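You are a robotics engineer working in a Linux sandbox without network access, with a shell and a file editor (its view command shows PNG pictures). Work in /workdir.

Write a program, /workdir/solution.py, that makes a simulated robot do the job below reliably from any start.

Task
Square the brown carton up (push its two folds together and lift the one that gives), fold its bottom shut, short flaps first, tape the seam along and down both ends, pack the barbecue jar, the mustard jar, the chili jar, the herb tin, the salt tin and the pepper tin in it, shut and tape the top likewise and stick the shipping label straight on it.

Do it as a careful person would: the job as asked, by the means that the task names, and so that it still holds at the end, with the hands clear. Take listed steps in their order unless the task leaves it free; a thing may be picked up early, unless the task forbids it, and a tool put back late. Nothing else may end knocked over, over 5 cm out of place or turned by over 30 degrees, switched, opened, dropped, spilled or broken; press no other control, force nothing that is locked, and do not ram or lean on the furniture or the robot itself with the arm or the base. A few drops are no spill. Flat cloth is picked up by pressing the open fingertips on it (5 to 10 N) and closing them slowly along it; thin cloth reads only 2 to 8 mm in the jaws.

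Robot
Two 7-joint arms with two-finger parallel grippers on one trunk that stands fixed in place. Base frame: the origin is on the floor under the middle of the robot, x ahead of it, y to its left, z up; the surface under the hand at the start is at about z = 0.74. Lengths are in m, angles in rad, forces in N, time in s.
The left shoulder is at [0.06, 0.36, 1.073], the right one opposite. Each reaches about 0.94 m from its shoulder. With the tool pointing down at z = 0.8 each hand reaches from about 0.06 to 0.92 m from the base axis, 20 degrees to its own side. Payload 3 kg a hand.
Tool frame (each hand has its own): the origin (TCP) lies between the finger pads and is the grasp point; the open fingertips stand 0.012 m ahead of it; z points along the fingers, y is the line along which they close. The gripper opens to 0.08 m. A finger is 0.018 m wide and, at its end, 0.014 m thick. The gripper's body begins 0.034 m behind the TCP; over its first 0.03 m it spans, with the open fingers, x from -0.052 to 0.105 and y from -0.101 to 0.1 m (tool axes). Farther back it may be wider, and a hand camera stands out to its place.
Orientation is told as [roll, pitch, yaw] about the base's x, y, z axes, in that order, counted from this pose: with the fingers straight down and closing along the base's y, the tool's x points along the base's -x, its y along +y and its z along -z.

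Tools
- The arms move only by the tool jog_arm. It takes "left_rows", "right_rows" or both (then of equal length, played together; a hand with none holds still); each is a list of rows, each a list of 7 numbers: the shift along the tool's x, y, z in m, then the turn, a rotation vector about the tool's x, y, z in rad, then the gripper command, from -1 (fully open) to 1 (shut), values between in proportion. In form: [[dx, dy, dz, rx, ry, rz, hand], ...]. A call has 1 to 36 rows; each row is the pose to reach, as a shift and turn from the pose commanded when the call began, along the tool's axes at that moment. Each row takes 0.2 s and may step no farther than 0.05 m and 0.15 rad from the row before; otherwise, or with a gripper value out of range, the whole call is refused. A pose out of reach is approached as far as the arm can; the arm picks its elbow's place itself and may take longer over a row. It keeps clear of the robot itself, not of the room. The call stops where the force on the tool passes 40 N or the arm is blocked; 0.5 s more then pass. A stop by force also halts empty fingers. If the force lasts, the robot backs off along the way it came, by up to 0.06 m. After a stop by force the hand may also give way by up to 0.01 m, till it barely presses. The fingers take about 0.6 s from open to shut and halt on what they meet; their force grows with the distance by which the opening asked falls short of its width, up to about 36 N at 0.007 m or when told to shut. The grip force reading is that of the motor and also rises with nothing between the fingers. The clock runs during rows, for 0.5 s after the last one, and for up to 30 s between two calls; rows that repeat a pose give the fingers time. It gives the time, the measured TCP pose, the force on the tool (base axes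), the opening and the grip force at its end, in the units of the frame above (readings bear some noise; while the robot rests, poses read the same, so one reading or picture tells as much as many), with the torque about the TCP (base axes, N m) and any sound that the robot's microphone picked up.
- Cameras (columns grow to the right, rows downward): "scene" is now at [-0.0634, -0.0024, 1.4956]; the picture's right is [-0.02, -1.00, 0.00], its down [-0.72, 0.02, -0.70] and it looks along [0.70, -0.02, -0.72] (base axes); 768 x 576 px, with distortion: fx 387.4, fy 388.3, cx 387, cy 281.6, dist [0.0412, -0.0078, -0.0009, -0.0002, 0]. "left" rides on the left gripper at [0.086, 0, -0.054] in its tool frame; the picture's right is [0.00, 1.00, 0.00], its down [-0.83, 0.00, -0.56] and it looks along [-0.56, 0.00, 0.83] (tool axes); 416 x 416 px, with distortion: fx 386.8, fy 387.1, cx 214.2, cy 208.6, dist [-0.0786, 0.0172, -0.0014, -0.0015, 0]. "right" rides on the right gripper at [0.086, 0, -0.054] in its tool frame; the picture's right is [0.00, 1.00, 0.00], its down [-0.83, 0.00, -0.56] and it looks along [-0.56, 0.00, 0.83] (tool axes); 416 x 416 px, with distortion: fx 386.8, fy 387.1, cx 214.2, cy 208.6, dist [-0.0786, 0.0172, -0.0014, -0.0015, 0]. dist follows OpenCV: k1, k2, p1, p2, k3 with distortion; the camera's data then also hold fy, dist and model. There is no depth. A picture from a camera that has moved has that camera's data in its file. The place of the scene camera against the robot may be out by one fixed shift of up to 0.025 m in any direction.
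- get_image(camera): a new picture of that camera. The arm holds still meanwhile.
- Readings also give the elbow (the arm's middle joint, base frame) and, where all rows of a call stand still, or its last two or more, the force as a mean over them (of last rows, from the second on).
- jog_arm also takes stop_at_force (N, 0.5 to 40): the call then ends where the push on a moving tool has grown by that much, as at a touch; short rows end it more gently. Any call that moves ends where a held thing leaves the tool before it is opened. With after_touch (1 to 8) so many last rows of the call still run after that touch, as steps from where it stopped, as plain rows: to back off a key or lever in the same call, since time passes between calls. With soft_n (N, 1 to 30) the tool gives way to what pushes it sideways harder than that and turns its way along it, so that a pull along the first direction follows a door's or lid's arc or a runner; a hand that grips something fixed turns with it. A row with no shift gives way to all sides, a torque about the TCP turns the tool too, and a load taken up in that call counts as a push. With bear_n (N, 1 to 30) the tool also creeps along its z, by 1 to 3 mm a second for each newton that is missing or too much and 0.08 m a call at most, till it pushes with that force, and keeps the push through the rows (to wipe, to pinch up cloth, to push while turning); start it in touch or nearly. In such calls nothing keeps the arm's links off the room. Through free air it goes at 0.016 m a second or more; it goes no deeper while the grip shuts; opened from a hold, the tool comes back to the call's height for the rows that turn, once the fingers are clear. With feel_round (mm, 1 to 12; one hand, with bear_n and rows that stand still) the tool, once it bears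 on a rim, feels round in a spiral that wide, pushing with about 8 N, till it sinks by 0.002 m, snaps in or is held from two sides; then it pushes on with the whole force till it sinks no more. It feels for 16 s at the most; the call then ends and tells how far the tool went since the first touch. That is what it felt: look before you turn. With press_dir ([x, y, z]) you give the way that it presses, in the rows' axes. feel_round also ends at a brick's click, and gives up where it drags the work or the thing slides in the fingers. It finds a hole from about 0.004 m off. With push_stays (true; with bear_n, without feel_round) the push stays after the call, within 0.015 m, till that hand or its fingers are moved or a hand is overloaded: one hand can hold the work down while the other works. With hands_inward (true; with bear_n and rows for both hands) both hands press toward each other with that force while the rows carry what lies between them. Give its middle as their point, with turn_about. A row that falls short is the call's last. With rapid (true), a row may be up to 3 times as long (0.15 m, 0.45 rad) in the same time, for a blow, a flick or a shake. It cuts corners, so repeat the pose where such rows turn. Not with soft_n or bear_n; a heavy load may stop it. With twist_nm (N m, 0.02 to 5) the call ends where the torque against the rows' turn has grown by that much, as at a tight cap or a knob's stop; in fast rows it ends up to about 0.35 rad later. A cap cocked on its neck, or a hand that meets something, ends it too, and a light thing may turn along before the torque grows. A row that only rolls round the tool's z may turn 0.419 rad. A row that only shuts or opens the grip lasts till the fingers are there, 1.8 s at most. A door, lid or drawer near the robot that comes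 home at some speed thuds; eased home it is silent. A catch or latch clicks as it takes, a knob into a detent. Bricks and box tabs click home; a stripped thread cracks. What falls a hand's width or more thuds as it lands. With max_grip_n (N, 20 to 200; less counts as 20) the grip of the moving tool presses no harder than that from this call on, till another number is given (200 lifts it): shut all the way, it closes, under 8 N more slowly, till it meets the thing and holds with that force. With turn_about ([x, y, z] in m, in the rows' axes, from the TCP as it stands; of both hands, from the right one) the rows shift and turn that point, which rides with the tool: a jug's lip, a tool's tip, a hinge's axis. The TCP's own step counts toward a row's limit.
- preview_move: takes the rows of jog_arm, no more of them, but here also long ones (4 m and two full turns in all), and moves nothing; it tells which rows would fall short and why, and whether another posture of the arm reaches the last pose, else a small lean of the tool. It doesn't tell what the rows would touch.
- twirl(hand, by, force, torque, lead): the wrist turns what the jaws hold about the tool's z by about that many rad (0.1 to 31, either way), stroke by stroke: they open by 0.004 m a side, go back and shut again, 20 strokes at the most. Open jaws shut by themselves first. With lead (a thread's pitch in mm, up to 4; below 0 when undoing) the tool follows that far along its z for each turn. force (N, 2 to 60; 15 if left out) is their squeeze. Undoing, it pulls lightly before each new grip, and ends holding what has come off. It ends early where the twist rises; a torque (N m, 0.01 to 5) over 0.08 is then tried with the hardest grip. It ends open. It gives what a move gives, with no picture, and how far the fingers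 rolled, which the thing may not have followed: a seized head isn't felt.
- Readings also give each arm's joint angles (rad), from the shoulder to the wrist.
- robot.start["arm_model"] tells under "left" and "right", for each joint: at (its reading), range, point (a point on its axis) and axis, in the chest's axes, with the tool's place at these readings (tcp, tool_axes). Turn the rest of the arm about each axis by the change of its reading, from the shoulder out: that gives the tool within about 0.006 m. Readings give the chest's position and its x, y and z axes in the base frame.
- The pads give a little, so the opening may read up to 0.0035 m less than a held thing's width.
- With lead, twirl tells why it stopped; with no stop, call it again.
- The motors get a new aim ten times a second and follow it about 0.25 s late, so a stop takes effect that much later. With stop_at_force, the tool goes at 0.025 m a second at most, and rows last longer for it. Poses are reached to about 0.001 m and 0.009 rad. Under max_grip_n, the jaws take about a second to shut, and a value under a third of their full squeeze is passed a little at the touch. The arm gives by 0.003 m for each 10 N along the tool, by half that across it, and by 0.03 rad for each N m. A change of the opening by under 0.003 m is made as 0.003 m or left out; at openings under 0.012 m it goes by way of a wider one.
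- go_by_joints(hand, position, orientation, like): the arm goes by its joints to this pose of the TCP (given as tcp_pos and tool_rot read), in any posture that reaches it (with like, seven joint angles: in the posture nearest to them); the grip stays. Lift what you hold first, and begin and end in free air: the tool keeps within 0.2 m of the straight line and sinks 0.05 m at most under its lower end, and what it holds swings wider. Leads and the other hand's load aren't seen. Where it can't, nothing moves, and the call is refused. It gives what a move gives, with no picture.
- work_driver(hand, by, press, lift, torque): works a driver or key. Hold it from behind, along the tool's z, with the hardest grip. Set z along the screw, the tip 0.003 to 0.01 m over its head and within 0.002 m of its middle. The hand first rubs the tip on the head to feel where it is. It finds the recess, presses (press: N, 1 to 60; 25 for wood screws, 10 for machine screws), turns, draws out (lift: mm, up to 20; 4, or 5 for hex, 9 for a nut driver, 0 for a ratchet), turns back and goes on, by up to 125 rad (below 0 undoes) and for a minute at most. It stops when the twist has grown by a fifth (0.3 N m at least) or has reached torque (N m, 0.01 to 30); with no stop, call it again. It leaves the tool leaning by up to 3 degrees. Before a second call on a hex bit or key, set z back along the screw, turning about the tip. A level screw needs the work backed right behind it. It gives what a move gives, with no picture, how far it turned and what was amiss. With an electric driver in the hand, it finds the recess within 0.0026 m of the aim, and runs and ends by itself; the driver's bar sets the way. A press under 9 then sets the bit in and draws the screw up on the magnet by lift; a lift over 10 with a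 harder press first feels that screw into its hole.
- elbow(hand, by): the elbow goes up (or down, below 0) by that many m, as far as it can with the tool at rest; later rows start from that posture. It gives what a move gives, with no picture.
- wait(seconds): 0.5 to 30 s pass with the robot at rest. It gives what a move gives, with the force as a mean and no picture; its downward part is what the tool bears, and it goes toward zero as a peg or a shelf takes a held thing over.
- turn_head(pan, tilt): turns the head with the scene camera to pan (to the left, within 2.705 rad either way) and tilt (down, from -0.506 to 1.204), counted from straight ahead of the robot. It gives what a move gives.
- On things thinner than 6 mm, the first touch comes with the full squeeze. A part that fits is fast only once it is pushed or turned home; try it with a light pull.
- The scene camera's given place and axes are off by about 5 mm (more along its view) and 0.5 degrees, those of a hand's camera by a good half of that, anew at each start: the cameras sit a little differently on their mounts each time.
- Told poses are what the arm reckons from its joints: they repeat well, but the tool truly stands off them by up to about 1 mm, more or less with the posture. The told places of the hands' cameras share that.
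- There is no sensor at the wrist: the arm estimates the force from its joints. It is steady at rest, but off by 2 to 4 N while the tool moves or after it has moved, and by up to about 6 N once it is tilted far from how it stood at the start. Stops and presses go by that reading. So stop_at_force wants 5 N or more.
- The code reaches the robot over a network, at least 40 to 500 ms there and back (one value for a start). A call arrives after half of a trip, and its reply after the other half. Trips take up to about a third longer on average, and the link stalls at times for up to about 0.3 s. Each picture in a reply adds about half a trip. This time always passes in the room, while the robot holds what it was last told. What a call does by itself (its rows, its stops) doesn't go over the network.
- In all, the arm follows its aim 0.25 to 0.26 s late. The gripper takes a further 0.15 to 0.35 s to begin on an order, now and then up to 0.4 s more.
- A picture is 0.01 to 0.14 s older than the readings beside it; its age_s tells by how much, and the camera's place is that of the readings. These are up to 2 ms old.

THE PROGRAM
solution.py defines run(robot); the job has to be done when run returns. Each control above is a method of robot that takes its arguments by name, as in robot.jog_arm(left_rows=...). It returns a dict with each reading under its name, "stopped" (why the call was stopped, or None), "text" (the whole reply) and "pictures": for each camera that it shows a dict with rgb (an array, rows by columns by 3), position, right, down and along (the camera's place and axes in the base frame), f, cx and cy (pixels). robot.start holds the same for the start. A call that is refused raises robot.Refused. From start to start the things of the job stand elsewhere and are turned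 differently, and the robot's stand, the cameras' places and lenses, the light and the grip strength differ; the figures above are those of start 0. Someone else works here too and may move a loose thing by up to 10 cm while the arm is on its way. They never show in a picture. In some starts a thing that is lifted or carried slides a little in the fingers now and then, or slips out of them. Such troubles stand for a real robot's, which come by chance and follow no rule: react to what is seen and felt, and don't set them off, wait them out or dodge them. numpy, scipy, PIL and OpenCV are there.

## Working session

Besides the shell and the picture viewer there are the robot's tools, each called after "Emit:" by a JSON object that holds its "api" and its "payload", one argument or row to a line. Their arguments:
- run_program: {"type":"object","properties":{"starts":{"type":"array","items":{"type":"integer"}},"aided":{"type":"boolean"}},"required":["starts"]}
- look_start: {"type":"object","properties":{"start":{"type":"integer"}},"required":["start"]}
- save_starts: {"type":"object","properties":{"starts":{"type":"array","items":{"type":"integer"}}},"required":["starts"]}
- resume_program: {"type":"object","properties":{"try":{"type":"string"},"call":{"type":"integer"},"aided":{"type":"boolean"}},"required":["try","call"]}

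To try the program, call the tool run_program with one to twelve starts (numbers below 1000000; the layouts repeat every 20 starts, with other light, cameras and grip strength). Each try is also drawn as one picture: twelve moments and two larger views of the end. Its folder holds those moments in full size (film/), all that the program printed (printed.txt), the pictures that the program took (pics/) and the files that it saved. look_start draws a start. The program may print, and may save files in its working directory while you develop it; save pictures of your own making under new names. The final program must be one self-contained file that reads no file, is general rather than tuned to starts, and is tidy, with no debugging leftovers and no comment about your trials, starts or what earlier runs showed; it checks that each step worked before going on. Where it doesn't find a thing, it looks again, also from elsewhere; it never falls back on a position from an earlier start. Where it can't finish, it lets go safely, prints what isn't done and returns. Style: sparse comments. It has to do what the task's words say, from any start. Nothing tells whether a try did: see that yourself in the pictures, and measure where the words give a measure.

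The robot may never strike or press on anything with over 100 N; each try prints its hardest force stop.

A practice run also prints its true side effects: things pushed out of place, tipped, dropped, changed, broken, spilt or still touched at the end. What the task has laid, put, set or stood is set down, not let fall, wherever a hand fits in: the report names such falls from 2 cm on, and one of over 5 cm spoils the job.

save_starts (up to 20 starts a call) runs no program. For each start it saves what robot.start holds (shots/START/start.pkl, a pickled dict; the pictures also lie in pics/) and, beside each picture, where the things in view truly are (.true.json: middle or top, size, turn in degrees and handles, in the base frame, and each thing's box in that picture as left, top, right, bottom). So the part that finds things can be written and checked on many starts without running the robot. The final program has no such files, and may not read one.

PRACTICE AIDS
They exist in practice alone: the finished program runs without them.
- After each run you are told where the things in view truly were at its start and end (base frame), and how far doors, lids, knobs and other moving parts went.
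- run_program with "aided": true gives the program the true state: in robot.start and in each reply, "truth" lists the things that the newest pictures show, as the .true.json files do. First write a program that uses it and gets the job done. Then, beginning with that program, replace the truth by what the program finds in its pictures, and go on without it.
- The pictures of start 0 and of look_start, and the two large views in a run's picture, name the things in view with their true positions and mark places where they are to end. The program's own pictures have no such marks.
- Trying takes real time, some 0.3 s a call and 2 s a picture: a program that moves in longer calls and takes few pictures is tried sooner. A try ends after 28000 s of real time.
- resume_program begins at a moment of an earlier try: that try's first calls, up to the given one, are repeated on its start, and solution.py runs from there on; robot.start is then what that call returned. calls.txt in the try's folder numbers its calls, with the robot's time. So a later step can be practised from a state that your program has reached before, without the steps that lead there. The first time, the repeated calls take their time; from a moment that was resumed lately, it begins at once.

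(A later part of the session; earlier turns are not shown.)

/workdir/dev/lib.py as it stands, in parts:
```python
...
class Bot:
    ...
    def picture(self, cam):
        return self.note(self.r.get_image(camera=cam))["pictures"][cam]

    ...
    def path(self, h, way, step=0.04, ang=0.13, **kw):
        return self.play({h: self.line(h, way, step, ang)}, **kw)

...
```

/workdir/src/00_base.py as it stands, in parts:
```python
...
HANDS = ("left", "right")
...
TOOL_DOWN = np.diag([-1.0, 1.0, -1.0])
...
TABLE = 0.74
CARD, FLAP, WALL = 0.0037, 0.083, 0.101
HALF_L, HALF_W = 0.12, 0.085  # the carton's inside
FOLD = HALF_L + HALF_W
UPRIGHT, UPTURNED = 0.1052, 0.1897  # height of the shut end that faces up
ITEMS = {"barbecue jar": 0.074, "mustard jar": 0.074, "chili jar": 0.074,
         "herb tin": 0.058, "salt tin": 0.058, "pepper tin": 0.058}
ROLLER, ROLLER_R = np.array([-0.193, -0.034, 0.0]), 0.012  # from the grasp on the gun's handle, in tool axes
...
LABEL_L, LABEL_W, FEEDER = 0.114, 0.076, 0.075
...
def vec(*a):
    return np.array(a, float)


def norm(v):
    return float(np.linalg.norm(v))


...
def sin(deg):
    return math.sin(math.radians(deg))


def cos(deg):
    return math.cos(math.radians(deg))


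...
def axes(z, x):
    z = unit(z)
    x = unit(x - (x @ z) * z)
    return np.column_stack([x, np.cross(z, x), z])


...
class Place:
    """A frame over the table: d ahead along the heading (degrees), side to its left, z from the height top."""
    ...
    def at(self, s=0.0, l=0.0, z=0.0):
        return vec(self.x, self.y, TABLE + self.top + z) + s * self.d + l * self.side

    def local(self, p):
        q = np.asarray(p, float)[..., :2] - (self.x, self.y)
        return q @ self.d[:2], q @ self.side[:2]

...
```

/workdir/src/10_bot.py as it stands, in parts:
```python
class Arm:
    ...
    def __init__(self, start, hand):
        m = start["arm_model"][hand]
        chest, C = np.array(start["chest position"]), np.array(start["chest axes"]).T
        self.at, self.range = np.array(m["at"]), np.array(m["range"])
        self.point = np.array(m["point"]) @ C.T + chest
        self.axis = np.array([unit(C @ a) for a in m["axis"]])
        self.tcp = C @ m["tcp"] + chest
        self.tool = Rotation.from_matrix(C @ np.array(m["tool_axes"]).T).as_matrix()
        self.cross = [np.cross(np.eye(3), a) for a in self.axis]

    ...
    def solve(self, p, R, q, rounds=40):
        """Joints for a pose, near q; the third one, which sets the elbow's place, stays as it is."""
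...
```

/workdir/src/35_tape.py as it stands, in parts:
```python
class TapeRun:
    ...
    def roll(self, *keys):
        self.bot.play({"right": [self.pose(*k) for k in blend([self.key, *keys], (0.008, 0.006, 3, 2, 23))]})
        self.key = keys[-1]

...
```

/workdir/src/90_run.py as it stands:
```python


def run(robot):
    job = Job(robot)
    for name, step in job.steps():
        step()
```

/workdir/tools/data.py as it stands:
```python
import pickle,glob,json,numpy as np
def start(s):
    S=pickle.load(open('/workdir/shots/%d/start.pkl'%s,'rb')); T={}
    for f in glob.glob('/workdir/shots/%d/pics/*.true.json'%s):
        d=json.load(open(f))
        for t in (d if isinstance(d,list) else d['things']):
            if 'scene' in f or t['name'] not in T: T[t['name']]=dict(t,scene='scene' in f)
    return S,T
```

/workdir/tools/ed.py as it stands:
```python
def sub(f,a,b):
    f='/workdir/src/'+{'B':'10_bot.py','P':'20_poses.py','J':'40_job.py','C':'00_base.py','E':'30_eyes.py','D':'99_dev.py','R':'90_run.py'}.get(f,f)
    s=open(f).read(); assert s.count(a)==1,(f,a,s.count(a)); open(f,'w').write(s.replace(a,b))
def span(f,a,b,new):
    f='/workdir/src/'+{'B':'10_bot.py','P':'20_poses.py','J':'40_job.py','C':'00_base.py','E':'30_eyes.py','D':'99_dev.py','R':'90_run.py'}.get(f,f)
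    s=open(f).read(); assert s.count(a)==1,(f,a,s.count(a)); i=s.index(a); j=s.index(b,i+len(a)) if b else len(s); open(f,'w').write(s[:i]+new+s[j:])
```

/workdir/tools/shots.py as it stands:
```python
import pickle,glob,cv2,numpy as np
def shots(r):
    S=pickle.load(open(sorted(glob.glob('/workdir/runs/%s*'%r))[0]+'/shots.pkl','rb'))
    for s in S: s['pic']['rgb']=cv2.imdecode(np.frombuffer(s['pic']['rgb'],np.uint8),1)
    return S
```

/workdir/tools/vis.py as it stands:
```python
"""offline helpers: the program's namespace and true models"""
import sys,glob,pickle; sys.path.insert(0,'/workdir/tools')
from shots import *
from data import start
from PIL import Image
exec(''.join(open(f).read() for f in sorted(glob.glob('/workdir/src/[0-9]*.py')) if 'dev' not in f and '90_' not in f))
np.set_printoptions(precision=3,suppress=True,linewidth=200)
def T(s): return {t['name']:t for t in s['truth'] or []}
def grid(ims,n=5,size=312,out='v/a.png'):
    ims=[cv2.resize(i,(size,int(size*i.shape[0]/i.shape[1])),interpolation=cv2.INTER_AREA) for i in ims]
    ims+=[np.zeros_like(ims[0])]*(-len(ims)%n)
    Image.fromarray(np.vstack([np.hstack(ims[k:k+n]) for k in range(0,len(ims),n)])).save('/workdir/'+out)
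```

View /workdir/v/a.png

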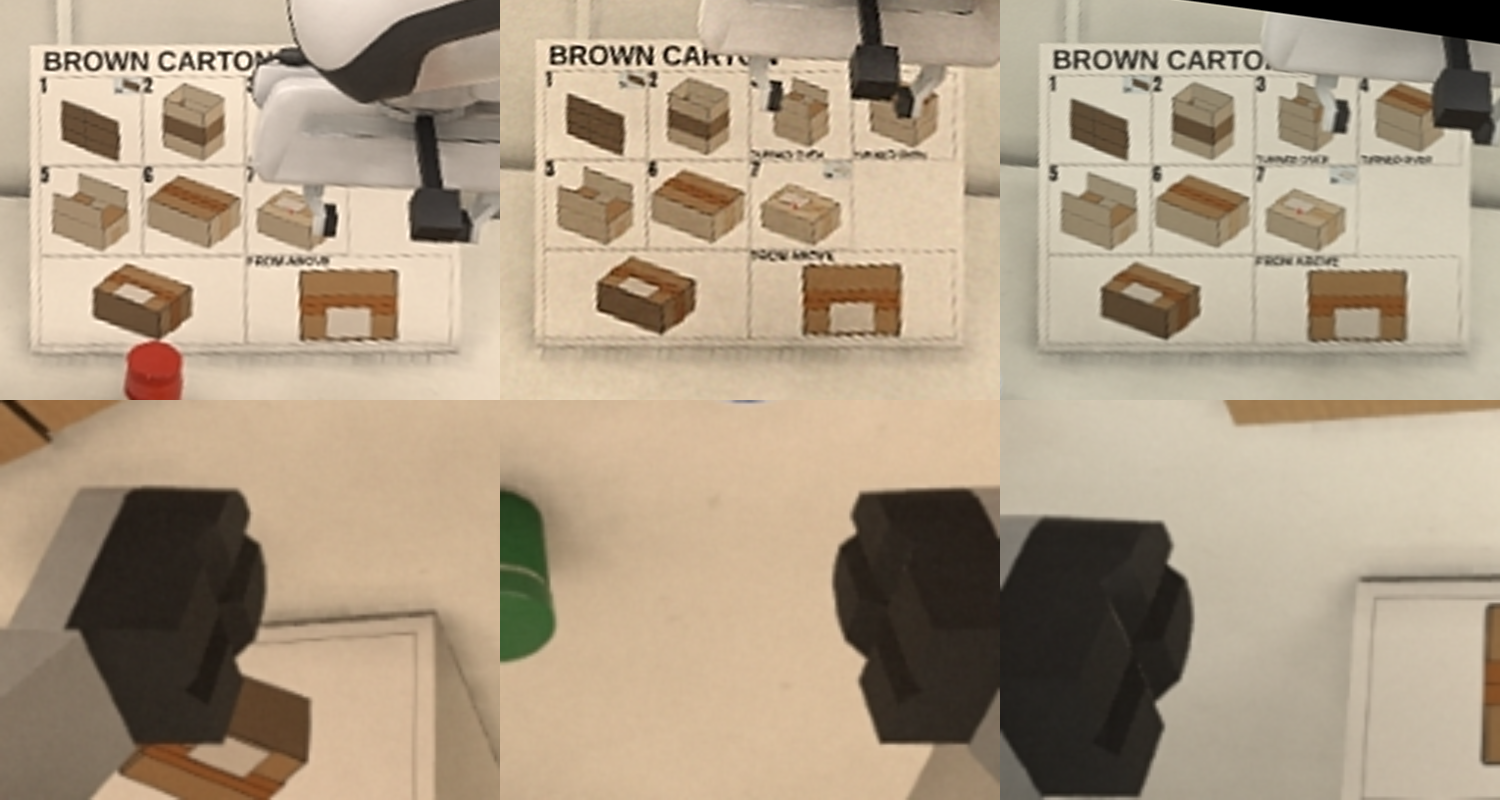

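```bash
cd /workdir && cat > src/28_view.py <<'E'


# Log of red and of blue over green, with the table as white: under glare, in full; the tolerance; the brightness.
COLOURS = {"white": ((0.0, 0.03), (0.03, -0.04), 0.08, (0.5, 9)),
           "dark": ((0.02, 0.0), (-0.06, 0.1), 0.1, (0, 0.52)),
           "card": ((0.19, -0.28), (0.27, -0.42), 0.075, (0.05, 1.15)),
           "tape": ((0.33, -0.5), (0.44, -0.85), 0.09, (0.2, 1.2)),
           "barbecue jar": ((0.2, 0.02), (0.6, -0.11), 0.11, (0.1, 0.66)),
           "mustard jar": ((0.2, -0.95), (0.26, -2.2), 0.13, (0.4, 9)),
           "chili jar": ((0.75, -0.03), (1.35, -0.35), 0.18, (0.35, 9)),
           "herb tin": ((-0.22, -0.13), (-0.68, -0.5), 0.14, (0.15, 1.1)),
           "salt tin": ((-0.2, 0.3), (-0.55, 0.65), 0.15, (0.25, 9))}
COLOURS["pepper tin"], COLOURS["red"] = COLOURS["dark"], COLOURS["chili jar"]


def lattice(*spans):
    return np.stack(np.meshgrid(*spans, indexing="ij"), -1).reshape(-1, len(spans)).astype(float)


def about(middle, reach, step):
    return middle + np.arange(-round(reach / step), round(reach / step) + 1) * step


def ring(s, l, z, r, degrees=range(0, 360, 15)):
    return np.array([(s + r * cos(a), l + r * sin(a), z) for a in degrees])


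def whiteness(rgb):
    """The colour of the table, which is the brightest wide thing in view."""
    pixels = np.asarray(rgb, float).reshape(-1, 3)
    pixels = pixels[pixels[:, 2] >= np.percentile(pixels[:, 2], 75)]
    unclipped = pixels[pixels.max(axis=1) < 250]
    tint = np.median(unclipped if len(unclipped) > 500 else pixels, axis=0)
    return tint * np.median(pixels[:, 2]) / tint[2]


class View:
    """One picture without its distortion; hidden holds the corners of convex things that block the sight."""

    def __init__(self, picture, white, shift, hidden=()):
        self.focal, self.centre = vec(picture["f"], picture["fy"]), vec(picture["cx"], picture["cy"])
        self.axes = np.array([picture[k] for k in ("right", "down", "along")], float)
        self.origin = np.array(picture["position"], float) + shift @ self.axes
        K = np.vstack([np.c_[np.diag(self.focal), self.centre], Z])
        rgb = np.asarray(picture["rgb"], np.float32)
        full = cv2.undistort(np.dstack([rgb, np.ones_like(rgb[..., 0])]), K, np.array(picture["dist"], float))
        self.rgb = cv2.GaussianBlur(full[..., :3], (0, 0), 0.8) / white.astype(np.float32) + 0.01
        self.tint = np.log(self.rgb[..., [0, 2]] / self.rgb[..., 1:2])
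        self.seen = cv2.erode((full[..., 3] > 0.99) * (1 - self.cover(hidden)), np.ones((5, 5)), borderValue=0)
        self.layers = {}

    def project(self, points):
        q = (points - self.origin) @ self.axes.T
        return q[..., :2] / np.maximum(q[..., 2:], 0.02) * self.focal + self.centre

    def cover(self, parts):
        mask = np.zeros(self.rgb.shape[:2], np.uint8)
        for part in parts:
            cv2.fillConvexPoly(mask, cv2.convexHull(self.project(part).round().astype(np.int32)), 1)
        return mask

    def layer(self, colours):
        """How well each pixel has one of the colours, from 0 to 1."""
        if colours not in self.layers:
            light, likes = self.rgb.max(axis=2), []
            for name in colours.split(", "):
                a, b, tolerance, (low, high) = COLOURS[name]
                line, off = np.subtract(b, a), self.tint - a
                off = np.linalg.norm(off - np.clip(off @ line / (line @ line), 0, 1)[..., None] * line, axis=2)
                lit = np.clip(np.minimum(light - low, high - light) / 0.1 + 0.5, 0, 1) if low else np.clip((high - light) / 0.1 + 0.5, 0, 1)
                likes.append(lit / (1 + (off / np.hypot(tolerance, 0.01 / light)) ** 6))
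            self.layers[colours] = np.max(likes, axis=0).astype(np.float32)
        return self.layers[colours]

    def pick(self, image, pixels):
        u, v = pixels.round().astype(int).T
        return image[np.clip(v, 0, image.shape[0] - 1), np.clip(u, 0, image.shape[1] - 1)].T

    def read(self, colours, points):
        """The layer at points in space; NaN where they are out of sight."""
        pixels = self.project(points)
        return np.where(self.pick(self.seen, pixels), self.pick(self.layer(colours), pixels), np.nan)

    def outline(self, parts):
        """Points on the rim of what the parts cover, as weights of their corners, and the rim's outward normals."""
        corners, first, mixes, normals = self.project(np.vstack(parts)), 0, [], []
        for part in parts:
            hull = first + cv2.convexHull(corners[first:first + len(part)].astype(np.float32), returnPoints=False).ravel()
            first += len(part)
            for i, j in zip(hull, np.roll(hull, -1)):
                du, dv = corners[j] - corners[i]
                length = math.hypot(du, dv)
                n = math.ceil(min(length, 900) / 6) if length > 0.7 else 0
                mix = np.zeros((n, len(corners)))
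                mix[:, j] = (np.arange(n) + 0.5) / max(n, 1)
                mix[:, i] = 1 - mix[:, j]
                mixes.append(mix)
                normals += [(dv / length, -du / length) for _ in range(n)]
        mix, normals = np.vstack(mixes), np.array(normals).reshape(-1, 2)
        keep = (self.pick(self.seen, mix @ corners) > 0) & (self.pick(self.cover(parts), mix @ corners + 2.5 * normals) == 0)
        return mix[keep], normals[keep]

    def edges(self, colours, pixels, normals, reach):
        """How far along each normal the colour ends, and how clearly."""
        steps = np.arange(-reach - 4, reach + 5)
        u, v = (pixels[:, None] + steps[:, None] * normals[:, None]).astype(np.float32).transpose(2, 0, 1)
        like, seen, rgb = (cv2.remap(image, u, v, cv2.INTER_LINEAR) for image in (self.layer(colours), self.seen, self.rgb))
        drop = np.maximum(like[:, :-8] + like[:, 2:-6] - like[:, 6:-2] - like[:, 8:], 0) / 2 * seen[:, 8:] * seen[:, :-8]
        slope = np.linalg.norm(rgb[:, 2:] - rgb[:, :-2], axis=2)[:, 2:-2]
        k = np.argmax(drop * np.sqrt(slope[:, 1:-1]) / (1 + (steps[4:-4] / reach) ** 2), axis=1)
        rows = np.arange(len(k))
        a, b, c = (slope[rows, k + i] for i in range(3))
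        return k - reach + np.clip((c - a) / np.maximum(2 * (2 * b - a - c), 1e-3), -1, 1), drop[rows, k]


def fit(views, colours, shape, start, spread, reaches=(24, 12, 6, 3)):
    """Changes the numbers of a shape till its outline lies on the colour's edges; also gives the share that does."""
    q, spread = np.array(start, float), np.array(spread, float)
    for reach in np.repeat(reaches, 2):
        parts = shape(*q)
        corners = np.array([np.vstack(parts)] + [np.vstack(shape(*(q + d))) for d in np.diag(spread * 0.01)])
        rows = [np.zeros((0, len(q) + 2))]
        for view in views:
            mix, normals = view.outline(parts)
            if len(mix):
                pixels = mix @ view.project(corners)
                rates = ((pixels[1:] - pixels[0]) * normals).sum(axis=2).T / 0.01
                rows.append(np.column_stack([*view.edges(colours, pixels[0], normals, reach), rates]))
        rows = np.vstack(rows)
        gaps, clear, rates = rows[:, 0], rows[:, 1], rows[:, 2:]
        step = np.zeros(len(q))
        for scale in (reach, reach / 2, reach / 4):
            weight = (clear ** 2 / (1 + ((gaps - rates @ step) / scale) ** 2) ** 2 / scale ** 2)[:, None] * rates
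            step = np.linalg.solve(weight.T @ rates + np.eye(len(q)), weight.T @ gaps + (start - q) / spread)
        q += step * spread
    return q, np.sum((clear > 0.3) & (abs(gaps - rates @ step) < 2)) / max(len(gaps), 20)


def locate(views, marks, spots):
    """The best of the spots (x, y, heading) for marks of (colours, wanted or not, points), and its score from 0 to 1."""
    c, s = (f(np.radians(spots[:, 2:])) for f in (np.cos, np.sin))
    scores = []
    for colours, wanted, points in marks:
        a, b, z = points.T
        world = np.stack([spots[:, :1] + a * c - b * s, spots[:, 1:2] + a * s + b * c, TABLE + z + 0 * c], -1)
        likes = np.array([view.read(colours, world) for view in views])
        likes = likes if wanted else 1 - likes
        scores.append(np.nan_to_num(np.fmax.reduce(likes), nan=0.3).mean(axis=1))
    score = np.prod(scores, axis=0) ** (2 / len(marks))
    best = score >= score.max() * 0.97
    best &= np.linalg.norm(spots[:, :2] - spots[score.argmax(), :2], axis=1) < 0.03
    return Place(*spots[best].mean(axis=0)), float(score.max())
E
cat > src/29_shapes.py <<'E'


def both(half):
    return -half, half


def flat_shape(x, y, heading):
    return [Place(x, y, heading).world(lattice(both(FLAP + WALL / 2), both(FOLD), (0.001, 0.0105)))]


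def tube_shape(x, y, heading, lean):
    corners = lattice(both(FLAP + WALL / 2), both(HALF_L + CARD), (0, 2 * (HALF_W + CARD)))
    corners[:, 1] += (corners[:, 2] - HALF_W) * sin(lean)
    return [Place(x, y, heading).world(corners)]


def box_shape(top, x, y, heading, skew, *flaps):
    parts = [lattice(both(HALF_L + CARD), both(HALF_W + CARD), (-top, -CARD))]
    hinged = ((-Y, HALF_W, CARD, HALF_L), (Y, HALF_W, CARD, HALF_L), (-X, HALF_L, 0.0072, HALF_W - 0.002), (X, HALF_L, 0.0072, HALF_W - 0.002))
    for (inward, off, below, half), deg in zip(hinged, flaps):
        frame = [Z * cos(deg) + inward * sin(deg), Z * sin(deg) - inward * cos(deg), np.cross(Z, inward)]
        parts.append(lattice((0, FLAP), (0, CARD), both(half)) @ frame - inward * off - Z * below)
    return [Place(x, y, heading, top).world(part + part[:, 1:2] * X * sin(skew)) for part in parts]


def gun_shape(x, y, heading):
    """The red parts: the roll's hub and the handle."""
    gun = Place(x, y, heading)
    return [gun.world(ring(0.089, 0.03, 0.058, 0.036)), gun.world(lattice((-0.095, 0.015), both(0.011), (0.014, 0.046)))]


def label_shape(z, x, y, heading):
    return [Place(x, y, heading).world(lattice(both(LABEL_L / 2), both(LABEL_W / 2), [z]))]


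def finger_shape(p, R, w, outline):
    return [p + (outline + Y * w / 2) * (1, s, 1) @ R.T for s in (1, -1)]
E
python3 - <<'E'
import sys; sys.path.insert(0,'/workdir/tools')
from ed import *
sub(C,'''    def local(self, p):''','''    def world(self, points):
        return self.at() + points @ np.array([self.d, self.side, Z])

    def local(self, p):''')
E
cat > /tmp/m.py <<'E'
import sys,time; sys.path.insert(0,'tools')
from vis import *
from functools import partial
FING=lattice(both(.013),(-.002,.03),(-.03,.014))
ims=[]
for r in ['053_start0','053_start4','053_start6','053_start9','047_start11']:
    S=shots(r); W={}; k=0; E=[]
    while k<len(S):
        s=S[k]; grp=[s]
        if k+1<len(S) and S[k+1].get('what')==s.get('what') and S[k+1]['call']==s['call']+1: grp.append(S[k+1])
        k+=len(grp); t={}; V=[]
        for g in grp:
            t.update(T(g)); h=g['cam']; W.setdefault(h,whiteness(g['pic']['rgb']))
            if h=='scene': continue
            rd=g['read']; R=Rotation.from_euler("xyz", rd[h+"_tool_rot"]).as_matrix()@TOOL_DOWN
            V.append(View(g['pic'],W[h],np.zeros(3),finger_shape(np.array(rd[h+'_tcp_pos']),R,rd[h+'_grip_width'],FING)))
        w=s.get('what'); t0=time.time()
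        if w not in('box','flat','tube') or 'brown carton inside' not in t: continue
        i=t['brown carton inside']
        if w=='box':
            key,top,fl=s['guess']; shape=partial(box_shape,top); q,sh=fit(V,'card, tape',shape,(*key,0,*fl),(.03,.03,8,2,15,15,15,15))
            tr=np.r_[i['top'][:2],(i['yaw']-key[2]+90)%180-90+key[2]]
        elif w=='flat':
            shape=flat_shape; q,sh=fit(V,'card',shape,s['guess'],(.03,.03,8)); h=i['yaw']+90; tr=np.r_[Place(*i['top'][:2],h).at(.045,-.085)[:2],h]
        else:
            shape=tube_shape; q,sh=fit(V,'card',shape,(*s['guess'],0),(.03,.03,8,8)); h=i['yaw']+90; tr=np.r_[Place(*i['top'][:2],h).at(.045)[:2],h]
        if r in('053_start4',): 
            print(w,len(V),'err mm',((q[:2]-tr[:2])*1000).round(1),'deg %.1f'%(q[2]-tr[2]),q[3:].round(0),'share %.2f'%sh,'%.2fs'%(time.time()-t0))
            v=V[0]; im=(np.clip(v.rgb*200,0,255)).astype(np.uint8); im[...,2]=np.maximum(im[...,2]*.6,v.layer('card, tape')*160); im[v.seen==0]//=2
            P=shape(*q); mix,n=v.outline(P)
            for p in mix@v.project(np.vstack(P)): cv2.circle(im,tuple(int(a) for a in p.round()),1,(0,255,0),-1)
            ims.append(im)
        E.append([*(q[:2]-tr[:2])*1000,q[2]-tr[2],sh,len(V)])
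    E=np.array(E); print(r,'two',E[E[:,4]==2].mean(0),E[E[:,4]==2].std(0),'one',E[E[:,4]==1].mean(0),E[E[:,4]==1].std(0),'min share',E[:,3].min())
grid(ims)
E
python3 /tmp/m.py | cut -c1-210
```

```text
Traceback (most recent call last):
  File "<stdin>", line 3, in <module>
NameError: name 'C' is not defined
Traceback (most recent call last):
  File "/tmp/m.py", line 24, in <module>
    shape=flat_shape; q,sh=fit(V,'card',shape,s['guess'],(.03,.03,8)); h=i['yaw']+90; tr=np.r_[Place(*i['top'][:2],h).at(.045,-.085)[:2],h]
                           ~~~^^^^^^^^^^^^^^^^^^^^^^^^^^^^^^^^^^^^^^^
  File "<string>", line 526, in fit
  File "<string>", line 566, in flat_shape
AttributeError: 'Place' object has no attribute 'world'
```

View /workdir/v/a.png

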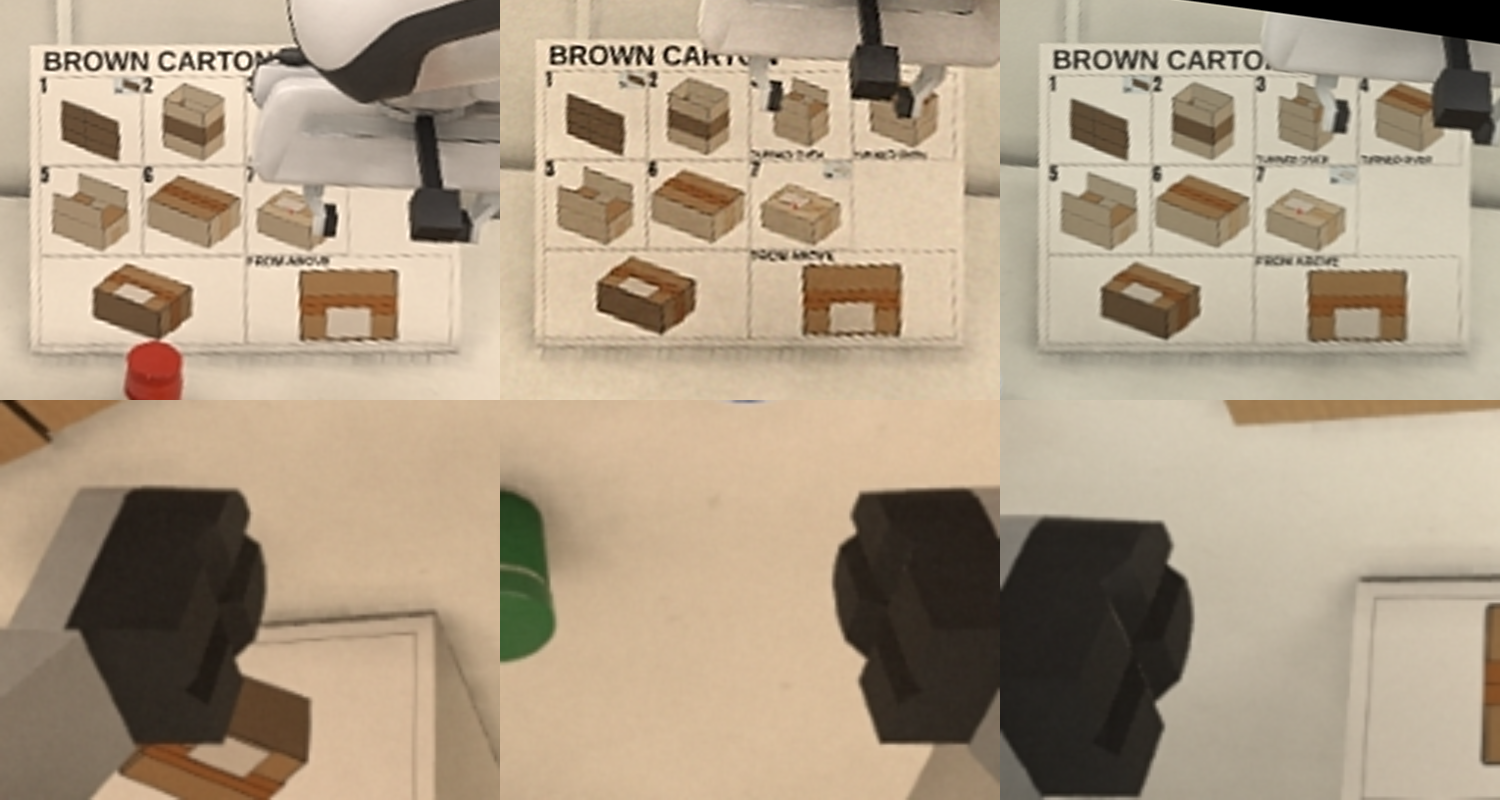

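```bash
cd /workdir && cat tools/ed.py; python3 - <<'E'
import sys; sys.path.insert(0,'/workdir/tools')
from ed import *
sub('00_base.py','''    def local(self, p):''','''    def world(self, points):
        return self.at() + points @ np.array([self.d, self.side, Z])

    def local(self, p):''')
E
python3 /tmp/m.py | cut -c1-210
```

```text
def sub(f,a,b):
    f='/workdir/src/'+{'B':'10_bot.py','P':'20_poses.py','J':'40_job.py','C':'00_base.py','E':'30_eyes.py','D':'99_dev.py','R':'90_run.py'}.get(f,f)
    s=open(f).read(); assert s.count(a)==1,(f,a,s.count(a)); open(f,'w').write(s.replace(a,b))
def span(f,a,b,new):
    f='/workdir/src/'+{'B':'10_bot.py','P':'20_poses.py','J':'40_job.py','C':'00_base.py','E':'30_eyes.py','D':'99_dev.py','R':'90_run.py'}.get(f,f)
    s=open(f).read(); assert s.count(a)==1,(f,a,s.count(a)); i=s.index(a); j=s.index(b,i+len(a)) if b else len(s); open(f,'w').write(s[:i]+new+s[j:])
053_start0 two [-0.392 -0.939 -0.108  0.701  2.   ] [1.609 2.392 0.293 0.085 0.   ] one [-1.755  0.65  -0.172  0.868  1.   ] [0.281 0.488 0.189 0.027 0.   ] min share 0.5178571428571429
flat 2 err mm [ 0.9 -4.4] deg 0.2 [] share 0.66 0.04s
flat 2 err mm [ 0.7 -4.2] deg -0.1 [] share 0.60 0.04s
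tube 2 err mm [-2.7 -4. ] deg 0.9 [-1.] share 0.48 0.04s
box 2 err mm [ 3.5 -0.5] deg -0.1 [ 4. -7. -1.  6.  3.] share 0.48 0.08s
box 2 err mm [-1.3 -0.6] deg 0.5 [ -0. -60. -58.  68.  61.] share 0.43 0.08s
box 2 err mm [-1.4  3.7] deg 0.6 [ 1. 42. 40. 90. 90.] share 0.53 0.08s
box 1 err mm [-0.1  5.6] deg 0.5 [ 0. 88. 89. 90. 90.] share 0.81 0.05s
box 2 err mm [-0.7  4.2] deg 1.2 [ 1. 85. 80. 90. 90.] share 0.45 0.08s
box 2 err mm [-1.8 -2.1] deg 0.6 [  0. -11.  -6.  -1.   3.] share 0.52 0.08s
box 2 err mm [-1.5 -1.2] deg 0.3 [ -0. -61. -58. -59. -54.] share 0.57 0.08s
box 1 err mm [0.  4.3] deg 0.6 [ -0. -53. -59. -62. -61.] share 0.85 0.05s
box 1 err mm [-0.1  3.8] deg 0.5 [ -0. -53. -59. -62. -61.] share 0.84 0.05s
box 1 err mm [-0.1  3.8] deg 0.6 [ -0. -53. -59. -62. -61.] share 0.84 0.05s
box 1 err mm [-0.1  4.1] deg 0.6 [ -1. -53. -59. -62. -61.] share 0.84 0.05s
box 1 err mm [-0.5  3.8] deg 0.6 [ -0. -53. -59. -62. -61.] share 0.85 0.05s
box 1 err mm [-0.2  4.1] deg 0.6 [ -0. -53. -59. -62. -61.] share 0.84 0.05s
box 2 err mm [-0.4  0.8] deg 0.4 [ -1. -59. -59. -52. -55.] share 0.59 0.08s
box 2 err mm [-1.2  8. ] deg 0.4 [ -0. -54. -65.  51.  62.] share 0.57 0.08s
box 2 err mm [-0.6 -0.6] deg 0.9 [ 0. 40. 42. 90. 90.] share 0.55 0.08s
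box 1 err mm [0.4 5.1] deg 1.1 [-0. 88. 89. 90. 90.] share 0.84 0.05s
box 2 err mm [-0.3  1.9] deg 2.6 [-0. 81. 79. 90. 90.] share 0.48 0.08s
box 2 err mm [-1.8  3.2] deg 1.0 [-2. 82. 78. 90. 90.] share 0.46 0.08s
053_start4 two [-0.599  0.313  0.68   0.527  2.   ] [1.468 3.456 0.65  0.064 0.   ] one [-0.081  4.33   0.635  0.838  1.   ] [0.223 0.648 0.171 0.012 0.   ] min share 0.4282511210762332
053_start6 two [-0.093 -1.848 -0.307  0.734  2.   ] [1.826 2.479 0.583 0.11  0.   ] one [ 0.217 -4.301 -0.247  0.842  1.   ] [0.438 0.304 0.167 0.028 0.   ] min share 0.4873417721518987
053_start9 two [ 0.993 -0.945  0.005  0.659  2.   ] [2.072 2.105 0.294 0.101 0.   ] one [ 0.849  0.155 -0.055  0.835  1.   ] [0.45  0.672 0.1   0.019 0.   ] min share 0.5316455696202531
047_start11 two [-3.356  1.154  0.261  0.62   2.   ] [3.475 2.256 0.756 0.13  0.   ] one [-8.934  2.173 -0.247  0.584  1.   ] [0. 0. 0. 0. 0.] min share 0.46984126984126984
```

View /workdir/v/a.png

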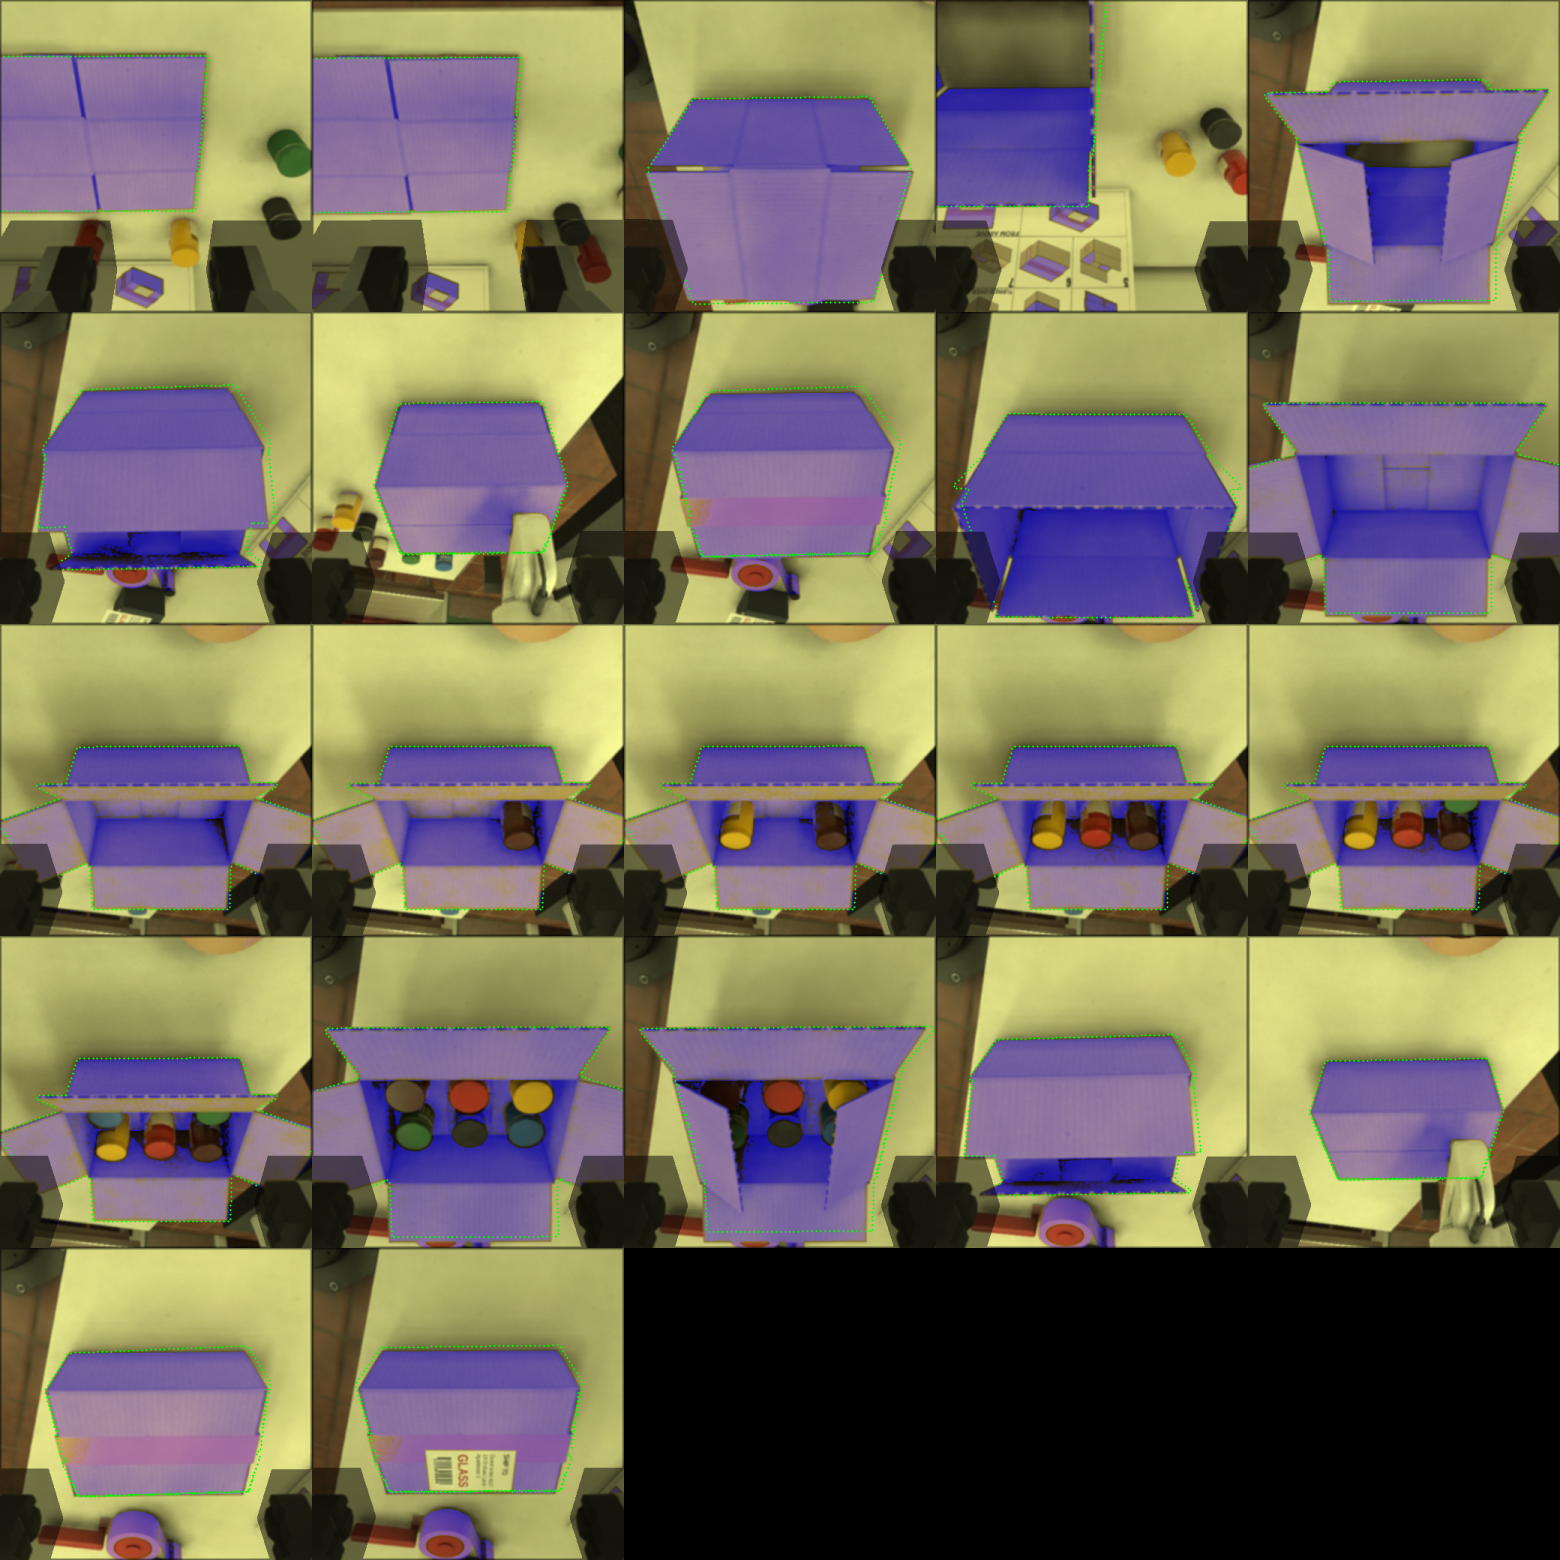

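```bash
cd /workdir && cat > /tmp/m.py <<'E'
import sys,time; sys.path.insert(0,'tools')
from vis import *
rows=[];prof=[]
for k in range(20):
    S,Tr=start(k)
    for h in HANDS:
        pic=S['pictures'][h]; v=View(pic,whiteness(pic['rgb']),np.zeros(3)); L=v.layer('dark'); g=v.rgb.max(2)
        out=[]
        for side in (0,1):
            M=(L>0.5) if side==0 else (L>0.5)[:,::-1]
            n,lab=cv2.connectedComponents(cv2.morphologyEx(M[270:,:125].astype(np.uint8),cv2.MORPH_OPEN,np.ones((5,5))))
            ids=np.bincount(lab[60:110,15:50].ravel(),minlength=2)[1:]; m=lab==ids.argmax()+1
            inner=np.array([np.flatnonzero(r).max()+.5 if r.any() else np.nan for r in m]); mx=np.nanmax(inner[:95]); top=np.median(m[:,int(mx)-40:int(mx)-15].argmax(0))-.5+270
            out+=[top,mx if side==0 else 415-mx]; prof.append([inner[int(top-270+.5)+j]-mx if int(top-270+.5)+j<146 else np.nan for j in range(0,84,4)])
        rows.append(out+[S[h+'_grip_width']])
        R=Rotation.from_euler("xyz", S[h+"_tool_rot"]).as_matrix()@TOOL_DOWN
R_=np.array(rows); print(np.c_[R_[:,0],R_[:,2],(R_[:,1]+R_[:,3])/2,R_[:,3]-R_[:,1]].T.round(0))
F=np.c_[(R_[:,0]+R_[:,2])/2,(R_[:,1]+R_[:,3])/2,R_[:,3]-R_[:,1]]; print(np.median(F,0),F.mean(0),F.std(0),set(R_[:,4]))
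print(np.nanmedian(prof,0)); print(R.T@(v.origin-S['right_tcp_pos']),v.axes@R)
E
python3 /tmp/m.py | cut -c1-210
```

```text
numpy/_core/fromnumeric.py:3860: RuntimeWarning: Mean of empty slice.
  return _methods._mean(a, axis=axis, dtype=dtype,
numpy/_core/_methods.py:144: RuntimeWarning: invalid value encountered in scalar divide
  ret = ret.dtype.type(ret / rcount)
Traceback (most recent call last):
  File "/tmp/m.py", line 14, in <module>
    out+=[top,mx if side==0 else 415-mx]; prof.append([inner[int(top-270+.5)+j]-mx if int(top-270+.5)+j<146 else np.nan for j in range(0,84,4)])
                                                                                      ~~~^^^^^^^^^^^^
ValueError: cannot convert float NaN to integer
```

```bash
cd /workdir && sed -i 's/m\[:,int(mx)-40:int(mx)-15\]/m[:,max(0,int(mx)-36):int(mx)-12]/' /tmp/m.py && python3 /tmp/m.py | cut -c1-210
```

```text
[[314. 326. 310. 324. 316. 340. 318. 320. 328. 328. 356. 316. 320. 318. 326. 318. 348. 322. 334. 324. 310. 314. 314. 334. 322. 326. 316. 314. 320. 320. 324. 326. 354. 316. 320. 314. 324. 328. 318.
  316.]
 [316. 328. 270. 326. 270. 340. 292. 322. 328. 328. 326. 318. 287. 318. 326. 316. 348. 320. 316. 320. 312. 314. 316. 322. 324. 324. 314. 312. 322. 320. 322. 328. 316. 316. 270. 312. 301. 332. 276.
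  318.]
 [224. 220. 196. 211. 224. 214. 214. 213. 202. 202. 241. 215. 214. 210. 220. 210. 214. 210. 239. 208. 214. 208. 210. 218. 200. 224. 205. 222. 218. 208. 218. 218. 234. 222. 218. 224. 208. 216. 224.
  210.]
 [277. 301. 260. 299. 280. 318. 274. 297. 300. 290. 233. 293. 296. 309. 294. 290. 330. 289. 229. 294. 285. 279. 292. 256. 290. 280. 305. 289. 286. 298. 286. 293. 220. 301. 292. 296. 290. 304. 308.
  294.]]
[320.75 214.5  292.  ] [319.056 215.512 287.425] [12.297  9.538 21.586] {np.float64(0.08), np.float64(0.0799), np.float64(0.0801)}
[-11.   -7.   -7.   -8.   -7.   -3.   -1.    0.    0.    0.   -1.   -1.5  -3.   -4.   -6.  -10.  -12.5 -12.  -11.5 -12.  -14. ]
[ 0.087  0.    -0.054] [[-0.001  1.    -0.   ]
 [-0.827 -0.001 -0.563]
 [-0.563 -0.     0.827]]
```

```bash
cd /workdir && cat > /tmp/m.py <<'E'
import sys,time; sys.path.insert(0,'tools')
from vis import *
A=np.array([[0,1,0],[-.827,0,-.563],[-.563,0,.827]]); O=vec(.0865,0,-.054)
pts=[]
for du,dv in [(-45,0),(-10,0),(-3,20),(0,30),(0,38),(-4,52),(-14,80),(-45,80)]:
    d=vec((146-du)/386.8,(320.5+dv-208.6)/387.1,1)@A; p=O+d*(0.011-O[2])/d[2]; pts.append(p-(0,.04,0))
PADS=np.array(pts); print((PADS*1000).round(1).tolist())
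out=[];ims=[]
for k in range(20):
    S,Tr=start(k)
    for h in HANDS:
        pic=S['pictures'][h]; v=View(pic,whiteness(pic['rgb']),np.zeros(3))
        R=Rotation.from_euler("xyz", S[h+"_tool_rot"]).as_matrix()@TOOL_DOWN
        parts=finger_shape(np.array(S[h+'_tcp_pos']),R,S[h+'_grip_width'],PADS)
        shape=lambda *t:[p-np.array(t)@v.axes for p in parts]
        q,sh=fit([v],'dark',shape,(0,0,0),(.004,.004,.006)); out.append([*q*1000,sh])
        im=(np.clip(v.rgb*200,0,255)).astype(np.uint8); P=shape(*q); mix,n=v.outline(P)
        for p in mix@v.project(np.vstack(P)): cv2.circle(im,tuple(int(a) for a in p.round()),1,(0,255,0),-1)
        ims.append(im[270:])
out=np.array(out); print(out.T.round(1)[:3],out[:,3].round(2)); g=out[:,3]>.4; print(out[g].mean(0),out[g].std(0),g.sum())
grid(ims,4,390)
E
python3 /tmp/m.py | cut -c1-250
```

```text
[[8.0, 8.3, 11.0], [8.0, -0.5, 11.0], [0.0, -0.6, 11.0], [-4.2, -0.5, 11.0], [-7.8, 0.3, 11.0], [-14.3, 2.8, 11.0], [-28.9, 9.1, 11.0], [-28.9, 18.6, 11.0]]
[[-1.8 -0.7  1.5  0.4 -1.4  0.  -0.2  0.3  3.2  3.8  1.2  0.1  0.2  1.8 -2.2  0.1 -0.3  0.9  0.7  2.5  0.2  1.4  1.5  1.   3.9 -0.7  3.  -1.8 -0.7  0.6 -0.7 -0.3  2.8 -2.9 -1.8 -3.3  1.7 -0.1 -2.6
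   1. ]
 [ 0.8 -1.8  2.1 -0.5 -1.8 -2.3 -3.4  0.6 -2.  -1.9 -2.6  1.1 -0.2  2.  -1.5 -0.3 -4.4 -1.6 -0.4 -0.5  1.9  0.   1.4 -1.7 -1.1 -0.7  4.2  1.6 -1.1  0.1 -2.  -1.8 -0.2  1.8  0.5  1.2 -1.6 -2.   2.
   1.4]
 [-2.1  2.3 -1.7  1.8  1.5  8.4 -2.6  2.2  1.6 -0.5 -0.1 -0.1  1.2  5.7  0.6 -0.8  8.1 -1.3 -2.   0.4 -2.7 -5.   0.3 -5.7 -1.   1.6  3.8 -2.  -2.4  2.2 -3.  -0.4 -5.3  2.8 -0.2  0.6 -0.8  3.8  5.6
   0.3]] [0.36 0.51 0.35 0.46 0.22 0.64 0.37 0.43 0.45 0.44 0.42 0.46 0.44 0.4  0.44 0.45 0.72 0.46 0.31 0.47 0.44 0.49 0.48 0.45 0.45 0.44 0.46 0.47 0.46 0.47 0.48 0.49 0.46 0.56 0.44 0.54 0.4  0.53 0.47
 0.46]
[ 0.346 -0.413  0.471  0.478] [1.801 1.708 3.153 0.061] 34
```

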